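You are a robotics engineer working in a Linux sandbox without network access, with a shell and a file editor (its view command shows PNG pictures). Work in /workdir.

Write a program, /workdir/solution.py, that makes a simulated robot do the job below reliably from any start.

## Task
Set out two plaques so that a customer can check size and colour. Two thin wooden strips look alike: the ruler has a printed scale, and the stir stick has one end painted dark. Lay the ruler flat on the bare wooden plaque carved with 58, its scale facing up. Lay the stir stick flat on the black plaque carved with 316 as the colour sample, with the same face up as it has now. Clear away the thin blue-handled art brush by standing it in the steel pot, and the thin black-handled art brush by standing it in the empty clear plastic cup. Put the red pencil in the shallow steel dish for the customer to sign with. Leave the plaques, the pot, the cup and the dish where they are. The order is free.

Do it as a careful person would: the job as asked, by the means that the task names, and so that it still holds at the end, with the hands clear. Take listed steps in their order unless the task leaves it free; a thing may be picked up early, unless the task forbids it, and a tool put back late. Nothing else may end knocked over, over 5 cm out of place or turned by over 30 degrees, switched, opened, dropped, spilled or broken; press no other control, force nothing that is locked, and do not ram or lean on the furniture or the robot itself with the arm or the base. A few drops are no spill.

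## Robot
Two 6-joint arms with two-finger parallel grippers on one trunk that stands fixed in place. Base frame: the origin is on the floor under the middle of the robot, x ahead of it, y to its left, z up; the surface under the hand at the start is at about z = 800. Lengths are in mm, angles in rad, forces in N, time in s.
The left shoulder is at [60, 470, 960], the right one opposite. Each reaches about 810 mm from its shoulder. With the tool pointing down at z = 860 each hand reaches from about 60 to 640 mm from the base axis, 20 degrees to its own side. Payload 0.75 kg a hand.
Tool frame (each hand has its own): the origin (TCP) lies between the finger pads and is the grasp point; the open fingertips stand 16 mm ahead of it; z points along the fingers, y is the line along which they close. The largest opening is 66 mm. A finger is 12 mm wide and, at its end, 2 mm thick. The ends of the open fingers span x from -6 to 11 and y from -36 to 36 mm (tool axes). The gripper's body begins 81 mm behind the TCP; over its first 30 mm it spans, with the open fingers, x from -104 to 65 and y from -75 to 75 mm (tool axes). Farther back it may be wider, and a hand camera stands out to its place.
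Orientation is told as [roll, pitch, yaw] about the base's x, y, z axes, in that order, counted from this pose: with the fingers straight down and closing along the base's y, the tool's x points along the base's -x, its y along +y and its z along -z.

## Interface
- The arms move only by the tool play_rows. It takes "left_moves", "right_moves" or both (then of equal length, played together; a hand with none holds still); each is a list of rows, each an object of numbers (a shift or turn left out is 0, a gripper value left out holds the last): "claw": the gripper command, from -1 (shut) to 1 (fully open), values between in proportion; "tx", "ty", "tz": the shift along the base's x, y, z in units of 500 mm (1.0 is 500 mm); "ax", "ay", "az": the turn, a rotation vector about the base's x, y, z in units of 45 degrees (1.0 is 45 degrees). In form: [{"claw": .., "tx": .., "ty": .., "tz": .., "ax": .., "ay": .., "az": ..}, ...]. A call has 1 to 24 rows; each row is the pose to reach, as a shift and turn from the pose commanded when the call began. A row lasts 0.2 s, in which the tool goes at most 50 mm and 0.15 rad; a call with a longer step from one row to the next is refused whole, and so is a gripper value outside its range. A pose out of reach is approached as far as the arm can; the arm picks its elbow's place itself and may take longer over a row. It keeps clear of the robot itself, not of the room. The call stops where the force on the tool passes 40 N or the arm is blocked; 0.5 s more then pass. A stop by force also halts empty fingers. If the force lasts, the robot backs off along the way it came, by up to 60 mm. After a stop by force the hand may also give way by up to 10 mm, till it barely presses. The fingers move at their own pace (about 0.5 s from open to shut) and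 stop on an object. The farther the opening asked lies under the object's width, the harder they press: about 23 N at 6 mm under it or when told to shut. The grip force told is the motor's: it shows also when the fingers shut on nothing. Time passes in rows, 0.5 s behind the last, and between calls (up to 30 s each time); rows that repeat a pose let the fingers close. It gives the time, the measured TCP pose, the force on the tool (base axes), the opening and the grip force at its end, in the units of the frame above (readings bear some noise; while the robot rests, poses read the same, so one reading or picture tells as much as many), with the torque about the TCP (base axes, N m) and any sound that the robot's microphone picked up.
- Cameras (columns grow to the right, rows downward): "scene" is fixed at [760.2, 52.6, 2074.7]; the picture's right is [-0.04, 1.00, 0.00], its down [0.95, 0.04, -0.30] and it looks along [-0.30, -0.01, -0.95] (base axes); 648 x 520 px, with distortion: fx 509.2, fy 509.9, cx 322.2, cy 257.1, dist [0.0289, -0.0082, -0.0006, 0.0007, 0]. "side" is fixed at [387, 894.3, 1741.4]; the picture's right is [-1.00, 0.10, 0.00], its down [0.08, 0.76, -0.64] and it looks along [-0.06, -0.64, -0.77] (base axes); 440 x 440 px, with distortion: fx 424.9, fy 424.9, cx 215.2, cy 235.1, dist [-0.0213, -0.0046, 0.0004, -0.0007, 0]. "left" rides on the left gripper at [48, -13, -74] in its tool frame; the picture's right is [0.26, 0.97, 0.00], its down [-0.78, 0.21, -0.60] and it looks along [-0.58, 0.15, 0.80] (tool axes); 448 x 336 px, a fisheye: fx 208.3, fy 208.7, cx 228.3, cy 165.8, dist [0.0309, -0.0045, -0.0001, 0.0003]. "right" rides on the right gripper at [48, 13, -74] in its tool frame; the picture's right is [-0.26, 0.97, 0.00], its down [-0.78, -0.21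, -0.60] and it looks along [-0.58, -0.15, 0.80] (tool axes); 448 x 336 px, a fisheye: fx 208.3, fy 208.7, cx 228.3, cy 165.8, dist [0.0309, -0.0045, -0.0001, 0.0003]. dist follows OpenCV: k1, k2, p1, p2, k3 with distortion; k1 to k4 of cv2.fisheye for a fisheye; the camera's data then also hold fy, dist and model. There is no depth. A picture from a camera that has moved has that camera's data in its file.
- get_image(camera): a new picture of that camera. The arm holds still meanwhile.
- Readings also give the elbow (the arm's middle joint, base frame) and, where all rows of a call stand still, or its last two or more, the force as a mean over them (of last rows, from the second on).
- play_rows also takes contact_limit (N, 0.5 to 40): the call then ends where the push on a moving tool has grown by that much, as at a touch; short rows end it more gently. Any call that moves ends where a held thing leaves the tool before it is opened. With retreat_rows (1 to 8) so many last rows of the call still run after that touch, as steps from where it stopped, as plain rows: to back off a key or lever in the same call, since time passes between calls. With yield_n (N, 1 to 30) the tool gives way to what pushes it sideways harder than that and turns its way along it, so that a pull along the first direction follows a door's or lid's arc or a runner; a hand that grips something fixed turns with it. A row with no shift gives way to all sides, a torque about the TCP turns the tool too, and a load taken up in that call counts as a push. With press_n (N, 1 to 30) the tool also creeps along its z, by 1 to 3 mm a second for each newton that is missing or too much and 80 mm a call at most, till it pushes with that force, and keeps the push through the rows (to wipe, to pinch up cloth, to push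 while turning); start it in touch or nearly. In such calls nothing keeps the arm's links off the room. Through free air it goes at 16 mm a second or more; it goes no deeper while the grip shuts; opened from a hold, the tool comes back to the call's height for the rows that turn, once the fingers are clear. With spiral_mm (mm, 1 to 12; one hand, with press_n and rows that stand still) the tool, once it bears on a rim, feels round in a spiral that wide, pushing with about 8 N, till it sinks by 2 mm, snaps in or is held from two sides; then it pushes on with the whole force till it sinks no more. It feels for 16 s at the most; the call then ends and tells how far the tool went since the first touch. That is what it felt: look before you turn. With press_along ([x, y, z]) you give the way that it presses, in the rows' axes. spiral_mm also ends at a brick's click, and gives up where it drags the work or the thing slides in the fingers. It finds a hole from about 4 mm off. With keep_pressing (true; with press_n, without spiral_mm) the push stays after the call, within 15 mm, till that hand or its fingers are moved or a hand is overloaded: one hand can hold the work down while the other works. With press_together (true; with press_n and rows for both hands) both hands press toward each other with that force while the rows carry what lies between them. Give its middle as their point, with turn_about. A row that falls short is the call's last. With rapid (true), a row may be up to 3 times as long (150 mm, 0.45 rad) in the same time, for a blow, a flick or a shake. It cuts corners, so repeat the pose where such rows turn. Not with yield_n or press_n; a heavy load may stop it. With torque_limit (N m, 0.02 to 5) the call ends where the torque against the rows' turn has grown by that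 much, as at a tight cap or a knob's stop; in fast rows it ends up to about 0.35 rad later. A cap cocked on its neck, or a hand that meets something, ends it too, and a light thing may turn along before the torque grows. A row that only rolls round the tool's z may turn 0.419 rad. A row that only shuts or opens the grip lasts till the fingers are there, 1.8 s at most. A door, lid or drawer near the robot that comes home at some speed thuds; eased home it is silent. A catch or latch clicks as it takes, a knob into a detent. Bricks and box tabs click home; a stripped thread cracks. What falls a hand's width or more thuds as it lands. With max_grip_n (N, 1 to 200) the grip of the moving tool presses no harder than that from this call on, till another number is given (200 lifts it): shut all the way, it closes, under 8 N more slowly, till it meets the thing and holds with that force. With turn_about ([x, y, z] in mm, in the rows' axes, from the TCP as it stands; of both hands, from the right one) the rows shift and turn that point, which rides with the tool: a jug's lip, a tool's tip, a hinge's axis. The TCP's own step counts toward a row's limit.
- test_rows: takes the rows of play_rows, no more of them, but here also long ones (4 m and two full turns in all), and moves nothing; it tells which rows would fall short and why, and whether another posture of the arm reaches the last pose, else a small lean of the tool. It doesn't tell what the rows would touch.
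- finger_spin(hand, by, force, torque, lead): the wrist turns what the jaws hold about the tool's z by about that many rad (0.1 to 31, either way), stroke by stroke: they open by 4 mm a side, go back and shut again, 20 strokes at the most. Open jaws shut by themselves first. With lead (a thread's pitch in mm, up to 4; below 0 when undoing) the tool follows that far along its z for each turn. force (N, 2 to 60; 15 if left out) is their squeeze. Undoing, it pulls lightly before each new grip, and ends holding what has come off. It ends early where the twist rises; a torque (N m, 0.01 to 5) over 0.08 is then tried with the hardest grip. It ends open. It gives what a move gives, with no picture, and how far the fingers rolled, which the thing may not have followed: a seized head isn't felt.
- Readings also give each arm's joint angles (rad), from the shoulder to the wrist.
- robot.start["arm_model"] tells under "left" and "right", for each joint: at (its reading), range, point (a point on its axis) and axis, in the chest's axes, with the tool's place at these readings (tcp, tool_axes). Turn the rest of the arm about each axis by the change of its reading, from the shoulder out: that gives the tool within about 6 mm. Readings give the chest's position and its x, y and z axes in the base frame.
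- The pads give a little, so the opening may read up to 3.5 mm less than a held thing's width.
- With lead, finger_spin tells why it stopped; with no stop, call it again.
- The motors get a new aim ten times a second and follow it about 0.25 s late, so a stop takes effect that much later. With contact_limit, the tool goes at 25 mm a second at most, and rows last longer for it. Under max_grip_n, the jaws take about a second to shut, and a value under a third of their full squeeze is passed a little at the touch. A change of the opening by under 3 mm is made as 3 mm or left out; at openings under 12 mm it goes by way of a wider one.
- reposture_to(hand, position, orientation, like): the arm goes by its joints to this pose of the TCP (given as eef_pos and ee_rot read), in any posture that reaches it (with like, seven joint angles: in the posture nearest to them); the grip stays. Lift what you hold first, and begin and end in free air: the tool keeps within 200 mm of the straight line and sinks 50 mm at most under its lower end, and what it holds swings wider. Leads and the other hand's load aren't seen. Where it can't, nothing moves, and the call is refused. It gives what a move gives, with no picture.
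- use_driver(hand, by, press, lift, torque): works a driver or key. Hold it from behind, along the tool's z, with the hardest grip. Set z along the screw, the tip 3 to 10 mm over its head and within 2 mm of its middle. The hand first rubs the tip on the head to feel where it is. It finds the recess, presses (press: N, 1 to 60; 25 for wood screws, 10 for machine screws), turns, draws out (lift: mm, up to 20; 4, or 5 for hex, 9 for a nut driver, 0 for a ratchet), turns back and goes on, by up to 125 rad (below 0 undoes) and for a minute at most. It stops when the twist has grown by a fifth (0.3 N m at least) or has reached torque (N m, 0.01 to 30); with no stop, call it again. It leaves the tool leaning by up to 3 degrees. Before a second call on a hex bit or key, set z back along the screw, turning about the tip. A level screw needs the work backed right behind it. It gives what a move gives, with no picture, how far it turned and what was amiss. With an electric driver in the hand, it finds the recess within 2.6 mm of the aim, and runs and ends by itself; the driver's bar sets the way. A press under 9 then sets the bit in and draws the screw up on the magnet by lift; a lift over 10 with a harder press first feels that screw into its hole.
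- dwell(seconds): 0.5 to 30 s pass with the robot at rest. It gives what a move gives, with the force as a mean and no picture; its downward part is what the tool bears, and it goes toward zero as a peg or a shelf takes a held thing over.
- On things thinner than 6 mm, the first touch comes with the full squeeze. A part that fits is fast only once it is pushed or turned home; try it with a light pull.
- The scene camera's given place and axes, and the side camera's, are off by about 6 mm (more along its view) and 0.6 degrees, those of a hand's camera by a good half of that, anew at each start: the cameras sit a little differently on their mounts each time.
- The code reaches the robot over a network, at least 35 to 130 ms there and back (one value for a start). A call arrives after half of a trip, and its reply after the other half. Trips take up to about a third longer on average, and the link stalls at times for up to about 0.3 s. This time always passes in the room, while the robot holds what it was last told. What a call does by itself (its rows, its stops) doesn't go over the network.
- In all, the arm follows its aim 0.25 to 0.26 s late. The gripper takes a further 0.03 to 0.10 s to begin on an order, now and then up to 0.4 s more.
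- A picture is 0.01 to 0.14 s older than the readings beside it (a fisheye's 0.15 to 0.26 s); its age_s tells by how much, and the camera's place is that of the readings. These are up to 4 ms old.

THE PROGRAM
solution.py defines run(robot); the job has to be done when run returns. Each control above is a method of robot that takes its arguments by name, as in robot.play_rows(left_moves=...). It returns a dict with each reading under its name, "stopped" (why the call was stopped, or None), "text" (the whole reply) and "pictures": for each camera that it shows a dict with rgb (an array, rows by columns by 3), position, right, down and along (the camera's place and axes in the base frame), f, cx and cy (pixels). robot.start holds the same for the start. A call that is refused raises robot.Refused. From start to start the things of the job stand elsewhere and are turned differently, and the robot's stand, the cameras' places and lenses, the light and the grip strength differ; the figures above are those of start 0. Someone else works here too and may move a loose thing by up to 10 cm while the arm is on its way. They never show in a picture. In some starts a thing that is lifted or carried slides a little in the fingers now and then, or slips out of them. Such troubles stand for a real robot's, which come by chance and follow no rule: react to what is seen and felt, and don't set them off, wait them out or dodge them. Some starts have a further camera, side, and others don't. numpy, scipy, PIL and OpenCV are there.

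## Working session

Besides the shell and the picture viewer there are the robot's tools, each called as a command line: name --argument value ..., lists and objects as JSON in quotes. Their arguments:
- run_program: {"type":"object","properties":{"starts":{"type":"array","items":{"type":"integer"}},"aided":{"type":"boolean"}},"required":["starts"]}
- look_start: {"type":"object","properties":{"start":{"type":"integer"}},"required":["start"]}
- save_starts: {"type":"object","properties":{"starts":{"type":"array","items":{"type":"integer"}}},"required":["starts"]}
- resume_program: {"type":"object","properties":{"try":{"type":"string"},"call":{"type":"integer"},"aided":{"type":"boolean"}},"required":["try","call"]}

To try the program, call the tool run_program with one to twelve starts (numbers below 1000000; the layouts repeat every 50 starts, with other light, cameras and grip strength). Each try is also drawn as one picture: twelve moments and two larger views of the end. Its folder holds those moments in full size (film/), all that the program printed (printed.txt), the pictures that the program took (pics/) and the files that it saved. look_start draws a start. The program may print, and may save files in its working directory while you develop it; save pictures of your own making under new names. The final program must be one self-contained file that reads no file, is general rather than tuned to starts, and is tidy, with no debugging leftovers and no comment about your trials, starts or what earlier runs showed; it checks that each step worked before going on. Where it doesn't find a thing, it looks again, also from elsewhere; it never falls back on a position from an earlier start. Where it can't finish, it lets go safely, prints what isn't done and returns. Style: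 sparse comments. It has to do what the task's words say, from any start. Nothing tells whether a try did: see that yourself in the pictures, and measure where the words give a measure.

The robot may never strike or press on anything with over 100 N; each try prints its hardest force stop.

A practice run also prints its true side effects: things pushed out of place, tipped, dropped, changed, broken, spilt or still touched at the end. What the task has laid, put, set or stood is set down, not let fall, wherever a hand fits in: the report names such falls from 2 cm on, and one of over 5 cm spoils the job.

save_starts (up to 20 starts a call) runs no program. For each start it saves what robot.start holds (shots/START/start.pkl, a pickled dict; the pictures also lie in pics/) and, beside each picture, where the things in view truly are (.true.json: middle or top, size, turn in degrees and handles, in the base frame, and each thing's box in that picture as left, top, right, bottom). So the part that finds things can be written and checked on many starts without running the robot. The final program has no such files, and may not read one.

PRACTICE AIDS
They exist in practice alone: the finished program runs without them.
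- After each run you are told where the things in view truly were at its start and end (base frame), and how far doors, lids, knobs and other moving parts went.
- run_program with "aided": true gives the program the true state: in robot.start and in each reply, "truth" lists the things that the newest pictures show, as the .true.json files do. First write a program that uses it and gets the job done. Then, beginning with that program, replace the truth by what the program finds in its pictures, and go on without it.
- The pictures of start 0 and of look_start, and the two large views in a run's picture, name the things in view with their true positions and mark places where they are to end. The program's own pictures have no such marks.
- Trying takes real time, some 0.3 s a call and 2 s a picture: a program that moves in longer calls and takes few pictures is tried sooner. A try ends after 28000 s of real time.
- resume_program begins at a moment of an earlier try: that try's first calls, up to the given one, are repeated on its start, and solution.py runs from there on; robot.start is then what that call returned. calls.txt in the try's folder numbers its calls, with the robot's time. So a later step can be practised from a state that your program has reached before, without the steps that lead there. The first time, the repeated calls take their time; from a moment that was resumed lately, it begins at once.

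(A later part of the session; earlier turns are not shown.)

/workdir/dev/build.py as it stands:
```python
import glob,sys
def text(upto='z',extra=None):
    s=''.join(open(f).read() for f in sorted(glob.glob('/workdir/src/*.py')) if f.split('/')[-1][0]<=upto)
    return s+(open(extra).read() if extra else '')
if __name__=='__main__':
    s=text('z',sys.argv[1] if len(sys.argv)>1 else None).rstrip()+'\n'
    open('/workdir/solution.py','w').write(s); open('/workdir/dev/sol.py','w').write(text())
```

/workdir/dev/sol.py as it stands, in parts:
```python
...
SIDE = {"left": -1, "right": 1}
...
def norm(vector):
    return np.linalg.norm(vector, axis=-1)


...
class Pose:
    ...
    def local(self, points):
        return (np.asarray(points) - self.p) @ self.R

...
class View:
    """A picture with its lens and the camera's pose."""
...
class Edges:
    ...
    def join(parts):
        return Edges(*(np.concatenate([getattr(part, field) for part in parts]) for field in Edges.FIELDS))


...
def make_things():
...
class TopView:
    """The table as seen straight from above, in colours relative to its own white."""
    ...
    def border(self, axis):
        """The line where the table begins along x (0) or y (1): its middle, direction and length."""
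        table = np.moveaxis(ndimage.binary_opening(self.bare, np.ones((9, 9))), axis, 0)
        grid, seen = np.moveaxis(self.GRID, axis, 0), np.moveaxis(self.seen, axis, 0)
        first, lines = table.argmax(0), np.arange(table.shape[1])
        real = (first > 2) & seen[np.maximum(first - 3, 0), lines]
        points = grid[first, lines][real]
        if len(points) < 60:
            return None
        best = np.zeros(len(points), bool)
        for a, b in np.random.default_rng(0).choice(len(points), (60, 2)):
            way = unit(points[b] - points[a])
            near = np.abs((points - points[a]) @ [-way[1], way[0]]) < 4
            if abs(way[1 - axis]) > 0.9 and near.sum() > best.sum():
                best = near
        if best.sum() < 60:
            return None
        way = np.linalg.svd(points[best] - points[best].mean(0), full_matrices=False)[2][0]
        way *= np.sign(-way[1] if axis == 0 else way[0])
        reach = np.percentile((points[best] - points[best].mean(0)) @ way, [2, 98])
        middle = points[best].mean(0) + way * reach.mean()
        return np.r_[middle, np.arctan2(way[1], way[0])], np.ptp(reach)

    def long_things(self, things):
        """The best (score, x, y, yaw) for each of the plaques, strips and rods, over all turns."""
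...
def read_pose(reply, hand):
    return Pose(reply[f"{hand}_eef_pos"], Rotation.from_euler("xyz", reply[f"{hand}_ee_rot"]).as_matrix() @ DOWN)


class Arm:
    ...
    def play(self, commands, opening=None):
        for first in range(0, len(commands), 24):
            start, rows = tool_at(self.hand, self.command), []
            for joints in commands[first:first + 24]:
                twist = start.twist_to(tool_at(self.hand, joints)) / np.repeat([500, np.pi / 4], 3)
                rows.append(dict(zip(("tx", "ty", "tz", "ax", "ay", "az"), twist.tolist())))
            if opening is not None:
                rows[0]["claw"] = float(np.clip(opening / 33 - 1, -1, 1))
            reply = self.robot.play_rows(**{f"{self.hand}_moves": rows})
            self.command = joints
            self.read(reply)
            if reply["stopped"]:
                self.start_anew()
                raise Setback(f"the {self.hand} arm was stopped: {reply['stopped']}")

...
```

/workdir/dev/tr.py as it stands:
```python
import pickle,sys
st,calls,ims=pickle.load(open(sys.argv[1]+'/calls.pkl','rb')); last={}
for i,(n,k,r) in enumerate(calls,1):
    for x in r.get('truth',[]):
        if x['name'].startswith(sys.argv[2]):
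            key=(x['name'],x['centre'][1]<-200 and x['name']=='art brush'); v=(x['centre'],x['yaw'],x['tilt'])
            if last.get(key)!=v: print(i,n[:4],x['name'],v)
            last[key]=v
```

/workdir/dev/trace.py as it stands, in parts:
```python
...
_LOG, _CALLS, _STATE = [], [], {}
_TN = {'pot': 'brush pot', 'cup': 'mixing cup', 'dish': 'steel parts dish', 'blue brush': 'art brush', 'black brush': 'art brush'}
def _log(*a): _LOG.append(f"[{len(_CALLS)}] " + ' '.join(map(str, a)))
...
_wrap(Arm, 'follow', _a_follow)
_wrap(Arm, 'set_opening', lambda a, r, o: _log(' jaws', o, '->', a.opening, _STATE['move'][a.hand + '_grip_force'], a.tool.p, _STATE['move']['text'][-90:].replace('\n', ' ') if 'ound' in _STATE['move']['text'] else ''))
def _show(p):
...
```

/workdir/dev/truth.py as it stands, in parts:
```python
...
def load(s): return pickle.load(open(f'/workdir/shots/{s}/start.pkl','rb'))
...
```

```bash
cd /workdir; grep -E 'SURVEY' runs/007_start5/log.txt | head -2 | cut -c1-250; for s in 7 11 12; do echo == $s; grep -B4 -A3 SETBACK runs/007_start$s/log.txt | grep -v TEXT| cut -c1-230; done; echo == 8;  grep -B8 -A12 SETBACK runs/007_start8/log.txt | grep -v 'TEXT taken'| cut -c1-250
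```

```text
[3] SURVEY ruler [-12.  -3.] stir st [-6. -4.] bare pl [-13.  -8.] black p [-7. -6.] blue brush LOST black b [-12.  -3.] pencil [-4. -4.] pot [-8. -3.] cup [-8. -1.] dish [-2. -6.]
[28] SURVEY ruler* [-9. -6.] stir st [-6. -3.] bare pl [-10.  -7.] black p [-6. -6.] blue brush LOST black b [-9. -3.] pencil [-4. -4.] pot [-6. -3.] cup [-7. -2.] dish [-3. -4.]
== 7
[62]  move l  [317.   4. 827.] err [ 0.5  1.1 -3.1] [-0.  -0.1  0.1] F [3.7, -6.0, 3.6] o 26.9 t 90.0
[63]  move l  [317.   4. 827.] err [ 1.3 -0.1  1.6] [0.1 0.  0.1] F [-6.3, 12.7, -0.6] o 26.9 t 91.1
[64]  move l  [317.   4. 827.] err [ 0.4 -0.5 -0.6] [-0.2  0.1 -0.3] F [3.7, -5.4, 3.9] o 26.9 t 92.2
[65] look left all:66/71 barepla:4/5 blackpl:9/9 pencil:46/50 e:2/6 nearedg:7/7  dl [0.3 0.1 0.2][-0.  0. -0.]
[65] SETBACK the pencil is not where it was
[66]  move l  [ 105.  225. 1100.] err [ 2.  -1.2 11.7] [-1.5 -0.4  0.7] F [1.7, -11.1, 6.1] o 65.9 t 95.8
[67] look scene all:380/402 barepla:32/46 blackpl:54/54 bluebru:36/36 e:6/6 blackbr:29/29 e:6/6 pencil:27/27 e:6/6 pot:20/22 cup:35/41 dish:45/45 nearedg:72/72 sideedg:30/30 
[67] look scene all:380/402 barepla:32/46 blackpl:54/54 bluebru:36/36 e:6/6 blackbr:29/29 e:6/6 pencil:27/27 e:6/6 pot:20/22 cup:35/41 dish:45/45 nearedg:72/72 sideedg:30/30 
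--
[111] SURVEY ruler* [ -2. -22.] stir st* [ -3. -23.] bare pl [ -3. -25.] black p [ -2. -23.] blue br [ -2. -19.] black b [ -5. -23.] pencil* [ -9. -16.] pot [ -3. -21.] cup [ -4. -22.] dish [ -1. -21.]
[111] PICK blue brush>pot right cost 1 spot 40 pitch 0 flip 1 goal [ 21.1 -21.1 108.2]
[112]  move r  [289.   7. 916.] err [ -6.   -2.8 -10.1] [-0.7  0.7  0. ] F [-10.9, -22.4, -1.8] o 27.8 t 159.8
[113] look right all:95/98 blackpl:30/30 bluebru:53/56 e:0/3 nearedg:12/12  dr [-7.9 -1.4 -0.3][ 0.   0.1 -0. ]
[113] SETBACK the blue brush is not where it was
[114]  move r  [ 105. -225. 1100.] err [ 3.1  2.8 10.8] [ 1.  -0.8 -0.5] F [4.1, 12.8, 7.6] o 65.9 t 163.0
[115] look scene all:353/372 barepla:34/46 blackpl:54/54 bluebru:34/34 e:6/6 blackbr:29/29 e:6/6 pot:20/22 cup:35/41 dish:44/44 nearedg:72/72 sideedg:30/30 
[115] SURVEY ruler* [ -2. -22.] stir st* [ -3. -23.] bare pl [ -3. -25.] black p [ -2. -23.] blue br [ -2. -19.] black b [ -5. -23.] pencil* [ -9. -16.] pot [ -3. -21.] cup [ -4. -22.] dish [ -1. -21.]
== 11
[82] look left all:103/110 blackpl:8/8 bluebru:49/52 e:3/6 dish:24/28 nearedg:22/22  dl [-1.6 -0.4 -0.3][ 0.1  0.  -0.1]
[83]  move l  [361. 257. 851.] err [-0.8  0.9  0.1] [ 0.  -0.1  0.4] F [1.8, -2.3, 7.1] o 27.8 t 118.2
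[84]  move l  [361. 257. 827.] err [-0.4  0.7  0.8] [-0.  -0.   0.1] F [2.1, -2.4, 7.5] o 27.8 t 119.3
[85] look left all:13/71 bluebru:1/59 e:0/6 nearedg:12/12  dl [ 0.3 -0.1 -0. ][-0.  0. -0.]
[85] SETBACK the blue brush is not where it was
[87]  move l  [ 105.  225. 1100.] err [-0.5 -4.9  4.3] [-0.4  2.1 -1.4] F [1.2, -2.9, -5.6] o 65.8 t 125.8
[88] look scene all:277/313 barepla:49/49 blackpl:44/44 bluebru:0/28 e:0/6 blackbr:24/24 e:3/3 pot:19/19 cup:30/36 dish:27/30 nearedg:56/56 sideedg:29/29 
[88] look scene all:302/313 barepla:49/49 blackpl:44/44 bluebru:25/28 e:3/6 blackbr:24/24 e:3/3 pot:19/19 cup:30/36 dish:27/30 nearedg:56/56 sideedg:29/29 
== 12
[85]  move l  [337. 349. 827.] err [ 1.9  0.  -0.4] [-0.1 -0.   0.3] F [-10.1, 4.3, 2.1] o 28.1 t 118.3
[86]  move l  [337. 349. 827.] err [-1.9  0.4 -2.3] [ 0.3  0.2 -0.2] F [11.3, -6.9, -4.9] o 28.1 t 119.2
[87]  move l  [337. 349. 827.] err [ 0.1  0.  -0.2] [ 0.2  0.1 -0.3] F [-0.3, 0.5, -10.7] o 28.1 t 120.2
[88] look left all:12/74 bluebru:0/62 e:0/6 dish:4/4 nearedg:8/8  dl [-0.2  0.2  0.6][-0.  0. -0.]
[88] SETBACK the blue brush is not where it was
[89]  move l  [ 105.  225. 1100.] err [ 3.  -4.7  0.7] [-1.1 -0.7  1.7] F [1.9, -3.1, -8.0] o 66.0 t 123.5
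[90] look scene all:273/319 barepla:39/49 blackpl:43/43 bluebru:0/27 e:0/6 blackbr:32/32 e:6/6 pot:19/19 cup:31/38 dish:28/30 nearedg:58/58 sideedg:23/23 
[90] look scene all:301/320 barepla:38/49 blackpl:43/43 bluebru:28/28 e:6/6 blackbr:32/32 e:6/6 pot:19/19 cup:31/38 dish:28/30 nearedg:58/58 sideedg:23/23 
== 8
[11] look right all:110/110 ruler:72/72 e:5/5 barepla:10/10 nearedg:7/7 sideedg:20/20  dr [-0.8 -0.  -0.9][-0.  -0.3  0. ]
[12]  move r P [ 432. -414.  815.] err [-0.6  2.2  1.1] [ 0.3 -0.2  0.3] F [0.6, 1.9, 13.0] o 50.2 t 22.5
[13]  move r P [ 432. -414.  813.] err [-0.5  2.2  3.1] [ 0.3 -0.2  0.3] F [0.0, 2.0, 14.9] o 50.4 t 23.5
[15]  jaws 0 -> 32.8 33.3 [ 431.8 -413.3  816.1] 
[16]  move r  [ 432. -414.  851.] err [-2.3 -1.2 -4.1] [ 0.   0.7 -0.2] F [-2.6, -0.7, -11.0] o 32.8 t 27.9
[17] look right all:95/95 ruler:58/58 e:5/5 barepla:13/13 nearedg:11/11 sideedg:13/13  dr [-0.3  0.1  0.3][ 0.1  0.1 -0. ] grip [-1.3 -0.3  0.5][ 0.9  0.1 -0. ] est-true [-1.1 -6.8 -0.7] tilt -0/1 yaw 89/-90.0
[17] DELIVER ruler>bare plaque right cost 0 spot 2 pitch 0 flip 1 goal [ 0.   0.  21.5]
[18] TEXT stopped in row 6 (right hand): the held thing left the tool; the commanded pose is now the measured one
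[18] SETBACK the right arm was stopped: stopped in row 6 (right hand): the held thing left the tool; the commanded pose is now the measured one
[19]  jaws 66 -> 65.5 0.0 [ 551.1 -423.6  871.1] 
[21]  move r  [ 105. -225. 1100.] err [3.8 2.5 5.8] [-0.8  1.5  0.1] F [4.1, 12.6, 7.6] o 65.5 t 38.5
[22] look scene all:469/557 ruler:0/68 e:0/10 stirsti:58/58 e:8/8 barepla:64/64 blackpl:58/58 bluebru:34/34 e:6/6 blackbr:30/30 e:3/3 pencil:25/27 e:4/6 pot:20/24 cup:36/47 dish:37/40 nearedg:77/77 sideedg:30/30 
[22] look scene all:498/519 ruler:29/29 e:5/5 stirsti:58/58 e:8/8 barepla:64/64 blackpl:58/58 bluebru:34/34 e:6/6 blackbr:30/30 e:3/3 pencil:25/27 e:4/6 pot:20/24 cup:35/47 dish:37/40 nearedg:77/77 sideedg:31/31 
[22] SURVEY ruler [394.  65.] stir st [ 4. -6.] bare pl [ -3. -15.] black p [ 3. -8.] blue br [ 7. -2.] black b [-6. -6.] pencil [ 2. -2.] pot [ 2. -6.] cup [-1. -5.] dish [10. -7.]
[22] PICK stir stick>black plaque left cost 6 spot -15 pitch 0 flip 1 goal [20.  10.  28.8]
[23]  move l  [ 414.  112. 1020.] err [ -0.4  -1.4 -11.9] [ 1.7 -0.9 -0.1] F [-16.8, 17.4, -7.9] o 43.0 t 45.1
[24] look left all:191/198 stirsti:70/70 e:4/4 blackpl:44/44 bluebru:17/20 e:3/6 pencil:7/7 e:3/3 dish:31/35 nearedg:23/23  dl [ 3.5 -4.   0.9][-0.7  0.2  0. ]
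[25]  move l  [413. 112. 916.] err [-1.2 -0.7 -0.2] [0.2 0.  0.3] F [5.2, -6.0, 4.6] o 43.0 t 46.9
[26] look left all:146/150 stirsti:72/72 e:4/4 blackpl:23/23 bluebru:10/13 e:0/3 pencil:5/5 e:3/3 dish:15/17 nearedg:21/21  dl [ 0.4 -0.3  0.1][-0.1 -0.   0. ]
[27]  move l  [412. 112. 851.] err [-1.1  2.7  2.4] [-0.2  0.   0.3] F [2.9, -4.6, 5.5] o 43.0 t 49.3
[28]  move l  [412. 112. 827.] err [-2.1 -0.2  1.2] [-0.1 -0.   0. ] F [4.2, -4.7, 5.4] o 43.0 t 50.5
```

View /workdir/runs/007_start5/pics/000_scene.png

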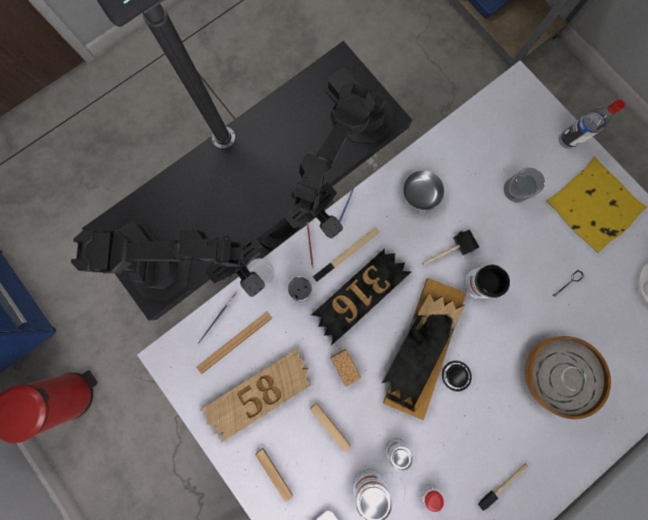

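```bash
cd /workdir/dev; export OMP_NUM_THREADS=1; cat m.py; cat > c2.py <<'E'
import pickle,sys,numpy as np,cv2
from sol import *
st,calls,ims=pickle.load(open(sys.argv[1]+'/calls.pkl','rb'))
i=int(sys.argv[2]); v=View(calls[i-1][2]['pictures']['scene']); top=TopView(v)
T=make_things()
print({k:np.round(x,2).tolist() for k,x in top.long_things([t for t in T.values() if isinstance(t,(Slab,Rod))]).items()})
im=np.clip(top.rgb*220,0,255).astype(np.uint8)
cv2.imwrite('/workdir/view/h.png',cv2.resize(im[...,::-1],None,fx=2,fy=2,interpolation=cv2.INTER_CUBIC))
E
python c2.py ../runs/007_start5 3
```

```text
import pickle,sys,cv2,numpy as np
st,calls,ims=pickle.load(open('/workdir/runs/'+sys.argv[1]+'/calls.pkl','rb')); out=[]
W=int(sys.argv[2])
for a in sys.argv[3:]:
    raw=a.endswith('r'); i=int(a.rstrip('r'))
    im=list(calls[i-1][2]['pictures'].values())[0]['rgb'][...,::-1] if raw or i not in ims else cv2.imdecode(ims[i],1)
    im=cv2.resize(im,(W,W*3//4),interpolation=cv2.INTER_AREA if im.shape[1]>W else cv2.INTER_CUBIC); cv2.putText(im,a,(4,16),0,.6,(0,255,255),2); out.append(im)
n=max(1,1344//W); out+=[out[0]*0]*(-len(out)%n)
cv2.imwrite('/workdir/view/h.png',np.vstack([np.hstack(out[i:i+n]) for i in range(0,len(out),n)]))
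{'ruler': [1.0, 407.42, -422.71, 1.57], 'stir stick': [0.98, 412.48, 87.53, 4.71], 'bare plaque': [0.89, 602.92, -463.0, 1.41], 'black plaque': [0.97, 555.09, 31.03, 1.62], 'blue brush': [0.44, 282.15, 180.36, 5.18], 'black brush': [0.76, 300.49, -418.87, 1.83], 'pencil': [0.47, 304.74, 2.87, 5.71]}
```

View /workdir/view/h.png

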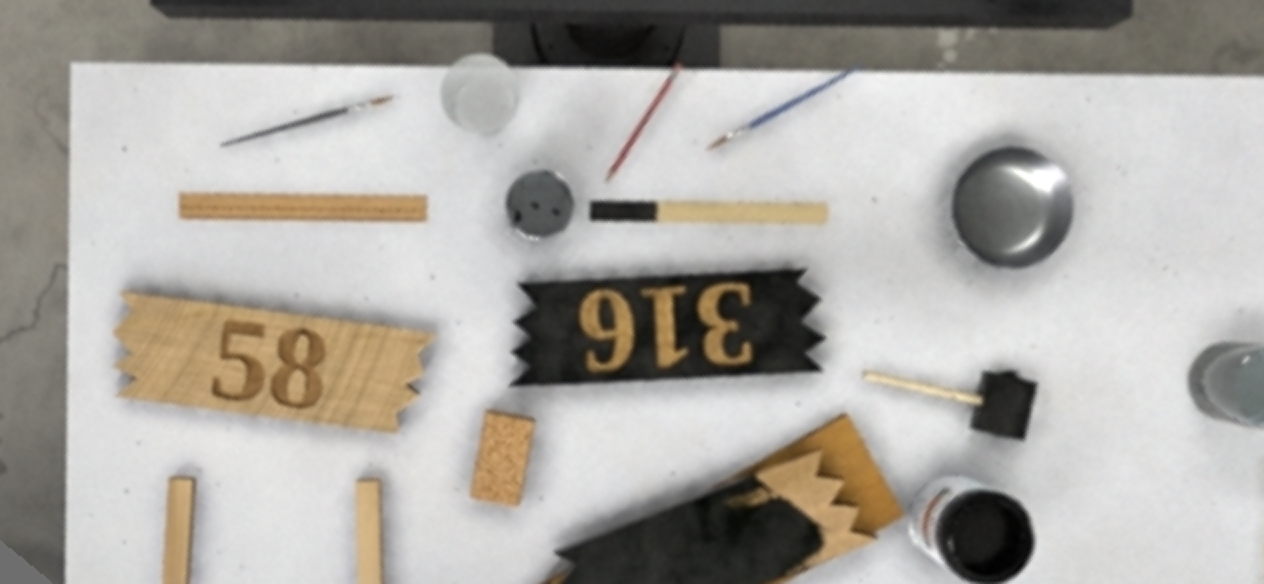

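```bash
cd /workdir/dev; export OMP_NUM_THREADS=1; cat > ev.py <<'E'
import pickle,sys,numpy as np
from sol import *
np.set_printoptions(linewidth=250,suppress=True,precision=0)
# true disturbances: things that move while not held, and changes of a held thing relative to the read tool
for run in sys.argv[1:]:
    st,calls,ims=pickle.load(open(run+'/calls.pkl','rb')); last={}; rel={}; o=[]
    for i,(n,k,r) in enumerate(calls,1):
        if n!='play_rows': continue
        for j,x in enumerate(r.get('truth',[])):
            if 'yaw' not in x: continue
            c=np.array(x['centre']); cands=[kk for kk in last if kk[0]==x['name']]
            same=[y for y in r['truth'] if y['name']==x['name']]
            key=(x['name'],[id(y) for y in same].index(id(x)) if len(same)==2 else 0)
            if x['name']=='art brush' and len(same)!=2: continue
            held=[h for h in SIDE if r[h+'_grip_force']>5 and r[h+'_opening']>2 and abs(r[h+'_opening']-x['size'][1])<5 and norm(c-r[h+'_eef_pos'])<90]
            if held:
                h=held[0]; p=read_pose(r,h).local(c)
                if key in rel and norm(p-rel[key])>5: o.append(f"[{i}] {x['name']} slid {p-rel[key]} tilt {x['tilt']}")
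                rel[key]=p
            else:
                if key not in rel and key in last and norm(c-last[key][0])>3: o.append(f"[{i}] {x['name']} MOVED {c-last[key][0]} {x['yaw']-last[key][1]}")
                if key in rel and r['stopped']: o.append(f"[{i}] {x['name']} FELL to {c} tilt {x['tilt']}")
                rel.pop(key,None)
            last[key]=(c,x['yaw'])
    print(run.split('/')[-1],'; '.join(o))
E
python ev.py ../runs/00[567]_start*
```

```text
005_start0 [9] ruler MOVED [13. 47.  0.] 0.0; [69] pencil MOVED [-5.  1.  0.] -1.0; [105] pencil MOVED [-5.  2.  0.] -1.0; [116] pencil MOVED [-5.  2.  0.] -2.0; [158] art brush slid [ 4.  5. -2.] tilt 62
006_start1 [118] art brush slid [ 1. -5. -6.] tilt 44
006_start2 [19] drying batten MOVED [   0. -240.    0.] -5.0; [21] drying batten MOVED [  0. 240.   0.] 5.0; [21] drying batten MOVED [   0. -240.    0.] -5.0; [22] drying batten MOVED [   0. -240.    0.] -5.0; [22] drying batten MOVED [  0. 240.   0.] 5.0; [120] art brush slid [ 0. -4. -3.] tilt 32; [121] art brush slid [ 6. -5. -3.] tilt 61; [124] drying batten MOVED [  0. 240.   0.] 5.0; [146] art brush slid [-3.  1.  5.] tilt 45
006_start3 [66] pencil slid [-7.  6.  1.] tilt 18; [102] drying batten MOVED [  0. 240.   0.] 5.0; [125] art brush slid [-3.  4.  6.] tilt 56
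006_start4 [8] ruler MOVED [-50.  25.   0.] -1.0; [24] drying batten MOVED [   0. -240.    0.] -5.0; [84] pencil slid [-6. -2.  2.] tilt 18; [130] art brush slid [-2.  4.  7.] tilt 41; [131] art brush slid [-5.  0.  2.] tilt 62; [135] drying batten MOVED [  0. 240.   0.] 5.0; [157] art brush slid [ 4.  3. -4.] tilt 48
007_start10 [18] drying batten MOVED [   0. -240.    0.] -5.0
007_start11 [19] drying batten MOVED [   0. -240.    0.] -5.0; [45] stir stick slid [-4. -0.  3.] tilt 20; [68] pencil slid [-2. -4.  7.] tilt 20; [83] art brush MOVED [ 13. -92.   0.] 3.0; [100] art brush slid [  7.  -9. -12.] tilt 50; [105] art brush slid [ 0. -5.  1.] tilt 62; [129] art brush slid [-5.  2. -0.] tilt 41
007_start12 [68] pencil slid [-5. -7. -2.] tilt 18; [83] art brush MOVED [ 34. -94.   0.] -1.0; [102] art brush slid [-3. -5.  3.] tilt 25; [103] art brush slid [-11.  -9.   1.] tilt 61; [109] art brush slid [ 2. -5. -0.] tilt 61; [134] art brush slid [5. 2. 2.] tilt 46
007_start5 [18] drying batten MOVED [   0. -240.    0.] -5.0; [68] pencil slid [1. 6. 1.] tilt 17
007_start6 [26] drying batten MOVED [  0. 240.   0.] 5.0; [99] art brush slid [-2. -4. -4.] tilt 28; [100] art brush slid [ 4. -3. -5.] tilt 62; [126] art brush slid [ 1. -6. -4.] tilt 37
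007_start7 [78] pencil slid [-8. -6. -5.] tilt 17; [103] art brush slid [4. 4. 3.] tilt 1; [127] art brush slid [ 3. -8. -8.] tilt 41; [128] art brush slid [ 5. -3. -2.] tilt 60; [152] art brush slid [-3.  1.  8.] tilt 39
007_start8 [18] ruler FELL to [ 520. -408.  821.] tilt 0; [120] art brush slid [-5.  4.  9.] tilt 42; [121] art brush slid [-4.  1.  3.] tilt 62; [147] art brush slid [ 2. -1.  9.] tilt 12; [149] art brush slid [ 4.  5. -3.] tilt 40
007_start9 [43] stir stick slid [-0. -2.  5.] tilt 18; [63] pencil slid [12.  2. -1.] tilt 26; [90] art brush slid [ 1. -6.  4.] tilt 23; [91] art brush slid [-14. -11.   2.] tilt 62
```

```bash
cd /workdir; for s in 9 11 12; do echo == $s; grep -E 'grip|SURVEY' runs/007_start$s/log.txt | sed -E 's/look (l|r)[a-z]+ all:([0-9/]+) .*  d[lr] .* grip/\1 \2 grip/' | cut -c1-135 | grep -v SURVEY; done; grep SURVEY runs/007_start9/log.txt | tail -1 | cut -c1-220
```

```text
== 9
[16] r 99/107 grip [-0.  -0.2 -0.3][ 0.6 -0.   0.1] est-true [-5.1 -5.  -0. ] tilt -0/1 yaw 76/-104.0
[18] r 91/96 grip [ 0.9 -0.2  0.3][ 0.3 -0.2  0.3] est-true [-4.4 -5.  -1.7] tilt 0/22 yaw 94/-86.0
[42] l 96/96 grip [-1.6 -0.8  0.1][3.  0.2 0.2] est-true [-4.7 -4.9 -0.5] tilt -1/1 yaw -90/-90.0
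[44] l 96/97 grip [-1.5 -0.8  0.8][ 2.8 -0.1  0.4] est-true [-5.1 -4.4  1. ] tilt 1/18 yaw -91/-91.0
[62] l 29/30 grip [ 0.8  0.5 -0.8][-1.4  0.5  0.3] est-true [-3.3 -2.3  0.5] tilt 0/4 yaw 75/75.0
[64] l 59/67 grip [ 1.1  0.5 -0.2][-1.5 -0.6  0.3] est-true [-4.3 -1.4  1.7] tilt 19/26 yaw 119/119.0
[68] l 51/51 grip [1.3 0.6 0.3][-1.8 -1.5  0.4] est-true [-5.2 -1.2  1.3] tilt 19/25 yaw 120/121.0
[89] l 24/24 grip [-0.  -0.2  0.1][ 0.6 -0.2 -0.8] est-true [-3.  -5.1 -0.6] tilt 0/3 yaw 117/117.0
[92] l 63/63 grip [-1.7 -0.2 -0.1][ 0.6  0.4 -0.6] est-true [-4.2 -5.1 -2.1] tilt 62/62 yaw -17/-18.0
[99] l 98/99 grip [-1.8 -0.2 -0.2][ 0.6  0.8 -0.6] est-true [-4.6 -6.1 -1.6] tilt 62/62 yaw -15/-16.0
[118] r 19/19 grip [ 0.2 -0.   0.1][-0.  -0.1 -0. ] est-true [-2.1 -3.5  0.1] tilt -0/1 yaw 123/123.0
[121] r 24/24 grip [ 0.1  0.  -0.2][-0.1  0.5  0.1] est-true [-3.4 -4.3 -1.5] tilt 56/56 yaw 163/163.0
[124] r 25/25 grip [ 0.   0.  -0.5][-0.1  1.5  0.2] est-true [-4.2 -3.8 -1.8] tilt 56/55 yaw 166/166.0
== 11
[18] r 84/88 grip [ 1.3 -0.7  0.9][ 2.3 -0.1 -0.1] est-true [-13.3  -2.1  -0.7] tilt -0/0 yaw 90/-90.0
[20] r 89/91 grip [ 1.  -0.7  1.4][ 2.  -0.2 -0.1] est-true [-13.6  -2.9  -1.3] tilt -0/9 yaw 83/-98.0
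[44] l 99/104 grip [ 0.1 -0.2 -0. ][0.7 0.4 0. ] est-true [-13.6  -4.1   0.5] tilt 0/1 yaw -90/-90.0
[46] l 70/70 grip [-0.5 -0.3  0.5][1.  0.4 0.1] est-true [-14.2  -5.6  -0.2] tilt -1/20 yaw -90/-90.0
[67] l 42/44 grip [ 0.7 -0.1  1.1][ 0.5 -1.7 -0. ] est-true [-13.   -0.3  -1.9] tilt -2/6 yaw 89/89.0
[69] l 72/72 grip [ 1.3 -0.1  1.9][ 0.3 -2.7  0.2] est-true [-13.3  -1.9   0.5] tilt 16/20 yaw 149/150.0
[73] l 74/75 grip [ 1.9 -0.1  2.9][ 0.  -3.7  0.5] est-true [-14.   -1.   -0.2] tilt 17/22 yaw 150/150.0
[99] l 27/27 grip [1.4 0.1 0. ][-0.2  0.1 -0. ] est-true [-12.   -2.2  -0.6] tilt -0/2 yaw -95/-94.0
[102] l 79/79 grip [ 1.5  0.1 -0. ][-0.3  0.  -0. ] est-true [-13.4  -4.5  -1.9] tilt 61/61 yaw -90/-89.0
[107] l 114/114 grip [1.6 0.1 0.1][-0.4 -0.2 -0.1] est-true [-13.5  -3.7  -1.5] tilt 62/62 yaw -90/-89.0
[128] r 17/17 grip [-0.3 -0.2 -0.5][ 0.7  1.7 -1.1] est-true [-13.7  -1.6  -1. ] tilt 1/6 yaw -50/-51.0
[131] r 95/95 grip [-0.  -0.2 -0.1][ 0.6  0.5 -1. ] est-true [-13.3  -3.9  -2.3] tilt 52/52 yaw -73/-74.0
[135] r 106/106 grip [-0.  -0.3 -0.1][ 0.7  0.1 -1. ] est-true [-15.   -4.3  -2.9] tilt 55/55 yaw -75/-77.0
== 12
[17] r 101/102 grip [-0.9 -0.3 -0.1][ 0.7  0.1 -0. ] est-true [ 0.   0.7 -0.2] tilt -0/1 yaw 87/87.0
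[19] r 118/119 grip [-0.9 -0.2  0.7][ 0.3 -0.2 -0. ] est-true [ 0.6 -0.5 -1.8] tilt -0/1 yaw 93/93.0
[41] l 92/92 grip [-0.9 -0.6 -0.1][ 2.3 -0.1 -0.1] est-true [ 3.  -2.8 -0.1] tilt -1/1 yaw -90/-90.0
[43] l 75/75 grip [-1.5 -0.7  0. ][ 2.7  0.  -0.2] est-true [ 2.  -0.6 -0.1] tilt 0/12 yaw -91/-90.0
[67] l 40/40 grip [ 0.4 -0.5  0.4][ 1.6  0.6 -0.3] est-true [ 7.2 -1.2 -1. ] tilt -1/3 yaw -52/-52.0
[69] l 78/78 grip [ 0.3 -0.5  0.3][ 1.8  1.2 -0.2] est-true [ 6.7 -2.  -2.4] tilt -19/18 yaw 0/0.0
[73] l 43/43 grip [ 0.2 -0.6  0.2][ 2.   1.8 -0.1] est-true [ 6.7 -2.5 -1.3] tilt -19/17 yaw -0/0.0
[101] l 32/32 grip [ 0.6 -0.1  0.1][ 0.5 -0.1 -0.4] est-true [ 3.3 -3.2 -0.4] tilt 0/2 yaw 93/94.0
[104] l 34/34 grip [ 0.5 -0.1  0. ][ 0.3  0.1 -0.2] est-true [ 0.4 -1.9 -1.2] tilt 61/61 yaw -32/-31.0
[114] l 56/56 grip [ 0.4 -0.1  0. ][ 0.2  0.2 -0.1] est-true [ 0.5 -2.  -1.3] tilt 62/61 yaw -30/-30.0
[133] r 34/34 grip [0.4 0.2 0.2][-0.3 -0.5  0.7] est-true [-0.2  1.2 -1.1] tilt -1/3 yaw -64/-64.0
[136] r 80/80 grip [0.4 0.2 0. ][-0.3 -0.   0.6] est-true [ 1.1 -1.3 -2. ] tilt 53/53 yaw -86/-86.0
[140] r 83/83 grip [ 0.4  0.2 -0.2][-0.2  0.4  0.6] est-true [ 1.3 -1.3 -2.6] tilt 56/55 yaw -90/-89.0
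[131] SURVEY ruler* [-6. -6.] stir st* [-3. -3.] bare pl [-4. -4.] black p [-5. -5.] blue br* [-4. -8.] black b* [-8. -1.] pencil* [-5.  1.] pot [-3. -5.] cup [-4. -5.] dish [-4. -3.]
```

```bash
cd /workdir; cat > dev/gr.py <<'E'
import re,sys,numpy as np
for run in sys.argv[1:]:
    o=[];prev=None
    for l in open(run+'/log.txt'):
        if 'PICK' in l: prev=None; name=l.split('PICK ')[1].split('>')[0]
        m=re.search(r'grip \[(.*?)\]\[(.*?)\] est-true \[(.*?)\] tilt (\S+) yaw (\S+)',l)
        if m:
            g,a,e=(np.array(m[i].split(),float) for i in (1,2,3))
            y=np.array(m[5].split('/'),float); dy=(y[0]-y[1]+90)%180-90
            if abs(g).max()>3 or abs(a).max()>4 or (prev is not None and abs(e-prev).max()>3.5) or abs(dy)>2.5: o.append(f"{l.split()[0]} {name} g{g} a{a} de{None if prev is None else (e-prev).round(1)} tilt {m[4]} dy {dy:.0f}")
            prev=e
    print(run.split('/')[-1],*o,sep='\n   ')
E
python dev/gr.py runs/00[567]_start*
```

```text
005_start0
   [23] ruler g[ 0.1 -0.3  0.7] a[1.1 0.1 0.2] de[ 5.6 -2.1 -1.6] tilt 0/14 dy 0
   [48] stir stick g[ 3.2  1.8 -2. ] a[-5.7 -0.2 -0.2] deNone tilt -0/0 dy 0
   [50] stir stick g[ 3.2  1.8 -2. ] a[-5.5  0.  -0.2] de[-0.5 -0.6  0.4] tilt -0/13 dy 0
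   [54] stir stick g[ 3.2  1.8 -2.1] a[-5.2  0.  -0.2] de[ 0.4 -0.3  0.1] tilt -0/12 dy 0
   [131] pencil g[ 0.   0.1 -0.2] a[-0.6  0.2  0.3] de[-2.4  3.7 -2. ] tilt 18/20 dy 0
   [139] pencil g[-6.   0.2 -2.4] a[-0.6 -1.3 -0.2] de[-1.3  2.9  1.5] tilt 19/19 dy 0
006_start1
   [20] ruler g[-3.5  0.1  0.1] a[-0.8  0.4  0.1] de[ 0.6 -4.7 -1.2] tilt -0/6 dy 1
   [120] black brush g[-1.6 -0.  -0.1] a[0.  0.4 0. ] de[ 1.5 -4.9 -0.1] tilt 56/56 dy 0
006_start2
   [20] ruler g[-3.1  0.6  1.3] a[-2.4  0.5  0.4] de[ 1.  -3.2 -1.3] tilt 0/4 dy 0
   [148] black brush g[-3.5 -0.1 -0.5] a[ 0.2  1.4 -0.2] de[-2.   0.8  1.4] tilt 56/55 dy 0
   [152] black brush g[-3.6 -0.  -0.9] a[ 0.1  2.4 -0.2] de[-0.8  0.2 -0.5] tilt 56/53 dy 0
006_start3
006_start4
   [86] pencil g[-0.5  0.   1.9] a[-0.1 -3.2  0.2] de[ 3.7  0.  -0.1] tilt 15/18 dy 0
   [90] pencil g[-1.1  0.1  2.8] a[-0.4 -4.3  0.3] de[-0.3  0.2 -0.3] tilt 17/22 dy -1
007_start10
   [122] black brush g[-1.4  0.1 -0.4] a[-0.2  0.9  0.2] de[-2.7  2.7 -5.2] tilt 55/62 dy 1
007_start11
007_start12
007_start5
007_start6
   [27] ruler g[-3.6  0.   0.7] a[-0.6  0.3  0.1] de[-0.9 -2.4 -1.6] tilt -0/6 dy 0
007_start7
   [79] pencil g[ 3.1  0.7 -0.8] a[-2.9  0.3  1.1] de[-1.1 -1.5  0.8] tilt 17/17 dy -1
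   [83] pencil g[ 3.4  0.8 -0.7] a[-3.2 -0.3  1. ] de[-0.2  0.7  0. ] tilt 18/18 dy -1
   [129] blue brush g[-0.7 -0.2 -0.3] a[ 0.5  1.  -0.7] de[ 0.4 -4.5 -0.5] tilt 61/60 dy 0
   [154] black brush g[-0.5 -0.2 -0.8] a[ 0.5  2.6 -0.9] de[-0.1  3.7  0.3] tilt 55/52 dy 0
007_start8
   [151] black brush g[-3.1 -0.3 -0.4] a[ 1.   0.9 -1.3] de[12.2  4.5 -6.3] tilt 56/68 dy -1
   [156] black brush g[-3.1 -0.3 -0.6] a[ 1.1  1.1 -1.2] de[-0.7  0.3 -1.1] tilt 56/67 dy 0
007_start9
```

```bash
cd /workdir; grep -E '^\[(14[4-9]|15[0-9]|16[0-2])\]' runs/007_start8/log.txt | grep -v TEXT | cut -c1-250; cd dev; python tr.py ../runs/007_start8 'art brush' | tail -12; python m.py 007_start8 672 147r 151r 152 156
```

```text
[144]  move r P [ 327. -476.  813.] err [1.6 0.8 4.7] [-0.  -0.8 -0.2] F [0.0, -1.7, 23.1] o 28.2 t 206.4
[146]  jaws 0 -> 7.3 33.5 [ 326.4 -475.1  817.8] 
[147]  move r  [ 327. -476.  851.] err [0.7 0.9 0.1] [ 0.1  0.1 -0.3] F [-1.5, -1.6, -11.8] o 7.3 t 210.7
[148] look right all:19/23 blackbr:5/9 e:3/3 nearedg:14/14  dr [ 0. -0. -0.][-0. -0.  0.] grip [-3.  -0.3 -0.4][ 1.   0.9 -1.4] est-true [-4.5 -8.9  6.9] tilt 1/12 yaw 50/50.0
[148] DELIVER black brush>cup right cost 1 spot 43 pitch -1 flip 1 goal [-44.4  11.9 100.8]
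[150]  move r  [ 255. -251. 1042.] err [ 8.7  4.8 -2.3] [ 1.5  0.9 -1.8] F [-13.4, -6.4, -3.5] o 7.3 t 219.9
[151] look right all:22/25 blackbr:6/9 e:3/3 cup:4/4 nearedg:12/12  dr [ 1.2 -0.6  0.1][-0.1 -0.2 -0.1] grip [-3.1 -0.3 -0.4][ 1.   0.9 -1.3] est-true [ 7.7 -4.4  0.6] tilt 56/68 yaw 164/165.0
[152] look scene all:324/335 ruler:29/29 e:5/5 barepla:64/64 blackpl:58/58 pot:22/23 cup:19/25 dish:36/39 nearedg:66/66 sideedg:31/31 
[153]  move r  [ 255. -250. 1042.] err [0.6 1.1 0.3] [ 0.2 -0.1  0.1] F [16.1, 9.3, 0.4] o 7.3 t 221.4
[154]  move r  [ 268. -254.  983.] err [-2.4 -2.7  1.8] [-0.  -0.2  0.1] F [4.0, 2.7, 5.6] o 7.3 t 223.0
[155]  move r  [ 268. -254.  983.] err [ 0.5 -1.  -1.7] [-0.1  0.2 -0.1] F [-14.4, -7.2, -2.2] o 7.3 t 224.1
[156] look right all:24/26 blackbr:7/9 e:3/3 cup:4/4 nearedg:13/13  dr [ 0.1  0.  -0.3][ 0.  -0.   0.1] grip [-3.1 -0.3 -0.6][ 1.1  1.1 -1.2] est-true [ 7.  -4.1 -0.5] tilt 56/67 yaw 164/164.0
[157]  move r  [ 274. -255.  955.] err [-0.6  0.6  0.2] [0.2 0.2 0.2] F [1.7, 2.2, 6.4] o 7.3 t 225.6
[158]  move r  [ 276. -256.  943.] err [-1.9  0.2  4.5] [0.4 0.2 0.2] F [3.1, 3.2, 13.8] o 7.3 t 226.6
[159]  move r  [ 276. -256.  943.] err [-1.8  0.8  3.6] [0.6 0.4 0. ] F [-2.5, -0.3, 18.2] o 7.3 t 227.6
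[160]  jaws 29.0 -> 29.2 0.1 [ 276.8 -257.7  938.9] 
[161]  move r  [ 316. -269.  968.] err [ 2.9 -1.3 -9.8] [-1.1 -0.2 -0.2] F [-16.9, -5.5, -1.6] o 29.2 t 231.1
[162] look right all:61/64 cup:33/36 nearedg:28/28  dr [ 1.8 -2.5  0.4][0.3 0.1 0. ]
146 play art brush ([306.0, -498.0, 805.0], 50.0, 1)
147 play art brush ([307.0, -497.0, 830.0], 50.0, 12)
148 get_ art brush ([307.0, -497.0, 831.0], 50.0, 12)
149 play art brush ([311.0, -364.0, 1002.0], 101.0, 40)
150 play art brush ([268.0, -244.0, 1000.0], 165.0, 68)
153 play art brush ([260.0, -248.0, 1003.0], 165.0, 67)
154 play art brush ([269.0, -255.0, 945.0], 164.0, 66)
155 play art brush ([272.0, -253.0, 942.0], 164.0, 67)
157 play art brush ([277.0, -253.0, 916.0], 165.0, 67)
158 play art brush ([278.0, -254.0, 909.0], 165.0, 66)
159 play art brush ([278.0, -253.0, 908.0], 164.0, 66)
160 play art brush ([286.0, -256.0, 890.0], 165.0, 48)Traceback (most recent call last):
  File "/workdir/dev/m.py", line 6, in <module>
    im=list(calls[i-1][2]['pictures'].values())[0]['rgb'][...,::-1] if raw or i not in ims else cv2.imdecode(ims[i],1)
       ~~~~~~~~~~~~~~~~~~~~~~~~~~~~~~~~~~~~~~~~^^^
IndexError: list index out of range
```

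View /workdir/view/h.png

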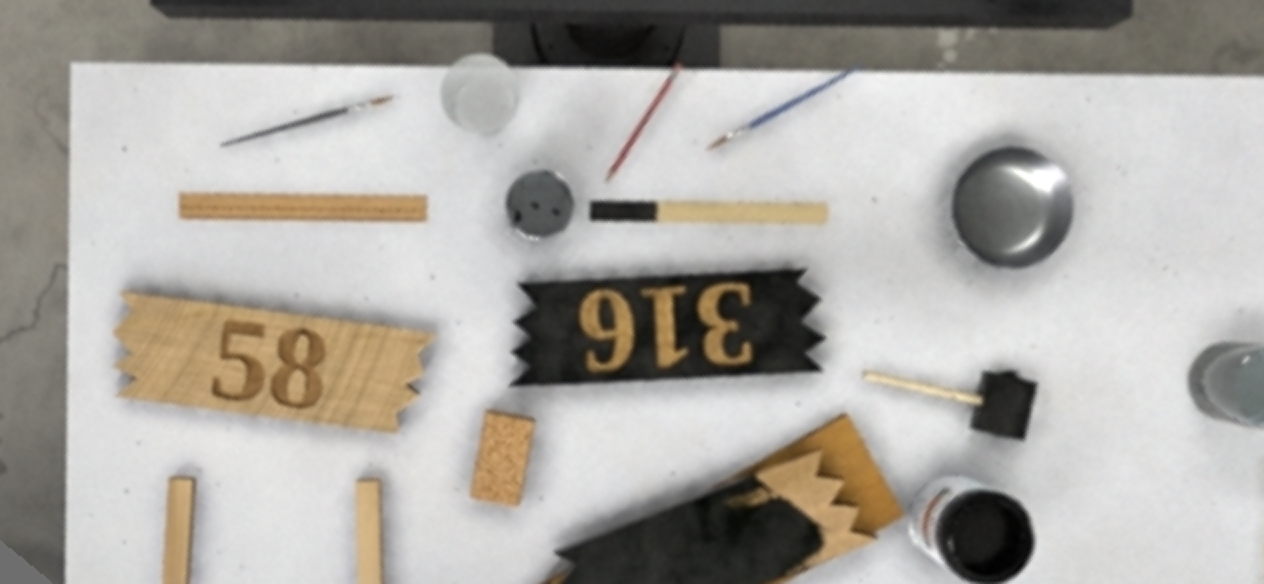

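```bash
cd /workdir/dev; grep -E 'look right.*blackbr.*grip' ../runs/007_start10/log.txt | cut -c1-230; python m.py 007_start8 448 148r 151r 152r; cp ../view/h.png ../view/h1.png; python m.py 007_start10 448 119r 122r 123r; python - <<'E'
import cv2,numpy as np
cv2.imwrite('/workdir/view/h.png',np.vstack([cv2.imread('/workdir/view/h1.png'),cv2.imread('/workdir/view/h.png')]))
E
```

```text
[17] look right all:106/106 ruler:53/53 e:5/5 barepla:25/25 blackpl:5/6 blackbr:22/22 nearedg:1/1  dr [-0.  -0.2 -0. ][0.  0.1 0.1] grip [ 0.4 -0.4 -0.3][ 0.9 -0.2 -0. ] est-true [-3.6 -7.7  0.6] tilt -0/0 yaw 90/-90.0
[19] look right all:91/108 ruler:35/52 e:5/5 barepla:36/36 blackpl:6/6 blackbr:14/14 e:3/3  dr [ 0.6  1.1 -1.7][-0.1 -0.2  0.1] grip [-1.  -0.4 -0. ][0.8 0.1 0. ] est-true [-3.  -4.4 -1.3] tilt -1/1 yaw 88/-93.0
[119] look right all:41/43 barepla:27/27 blackbr:7/9 e:3/3 nearedg:7/7  dr [-0.3  0.  -0.3][-0. -0.  0.] grip [-1.2  0.  -0.1][-0.2  0.   0.3] est-true [-3.5 -2.4  3.8] tilt 0/8 yaw -81/-81.0
[122] look right all:73/75 barepla:37/37 blackbr:7/9 e:3/3 nearedg:13/13 sideedg:17/17  dr [-3.1  1.9 -0.1][ 1.  -0.4  0.1] grip [-1.4  0.1 -0.4][-0.2  0.9  0.2] est-true [-6.2  0.3 -1.4] tilt 55/62 yaw -62/-63.0
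[126] look right all:70/72 barepla:41/41 blackbr:7/9 e:3/3 cup:3/3 nearedg:15/15 sideedg:4/4  dr [-0.3  0.7  0.5][ 0.1 -0.   0. ] grip [-1.4  0.1 -0.5][-0.3  1.1  0.5] est-true [-6.5  0.  -0.4] tilt 55/62 yaw -60/-60.0
```

View /workdir/view/h.png

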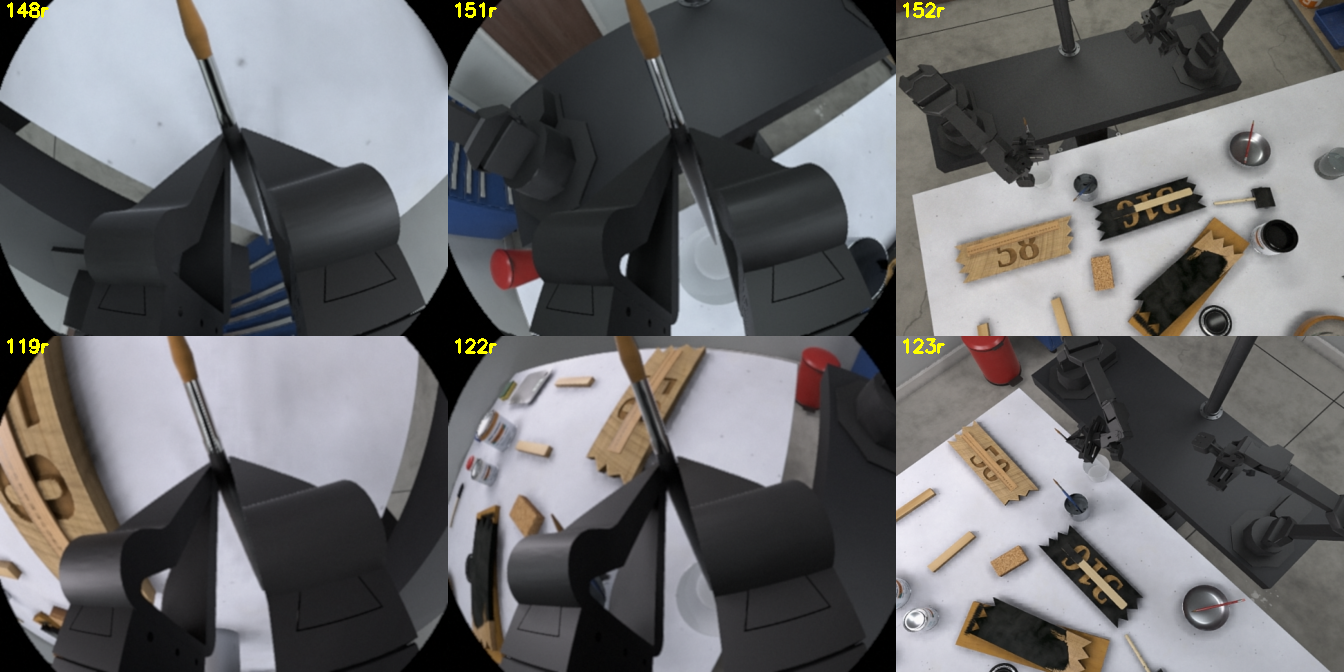

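```bash
cd /workdir/dev; cat replay.py; python - <<'E'
import pickle,cv2,numpy as np
out=[]
for run,i in (('007_start8',148),('007_start10',119),('007_start12',133),('007_start11',99)):
    st,calls,ims=pickle.load(open('/workdir/runs/'+run+'/calls.pkl','rb'))
    im=cv2.imdecode(ims[i],1)[0:560,300:620]
    out.append(im)
cv2.imwrite('/workdir/view/h.png',np.hstack(out))
E
```

```text
"""Runs the present program against recorded replies for as long as they fit (open loop)."""
import pickle,sys,os,subprocess
subprocess.run([sys.executable,'build.py','trace.py'])
import importlib.util
spec=importlib.util.spec_from_file_location('solution','/workdir/solution.py'); S=importlib.util.module_from_spec(spec); sys.modules['solution']=S; spec.loader.exec_module(S)
st,calls,_=pickle.load(open('/workdir/runs/'+sys.argv[1]+'/calls.pkl','rb'))
class R:
    start=st; i=0
    class Refused(Exception): pass
    def __getattr__(s,n):
        def f(**k):
            m,kk,r=calls[R.i]
            if m!=n or (n=='get_image' and kk!=k): raise KeyError(f'diverged at {R.i+1}: {n} vs {m}')
            R.i+=1; return r
        return f
os.makedirs('/workdir/runs/replay',exist_ok=True); os.chdir('/workdir/runs/replay'); S.run(R())
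```

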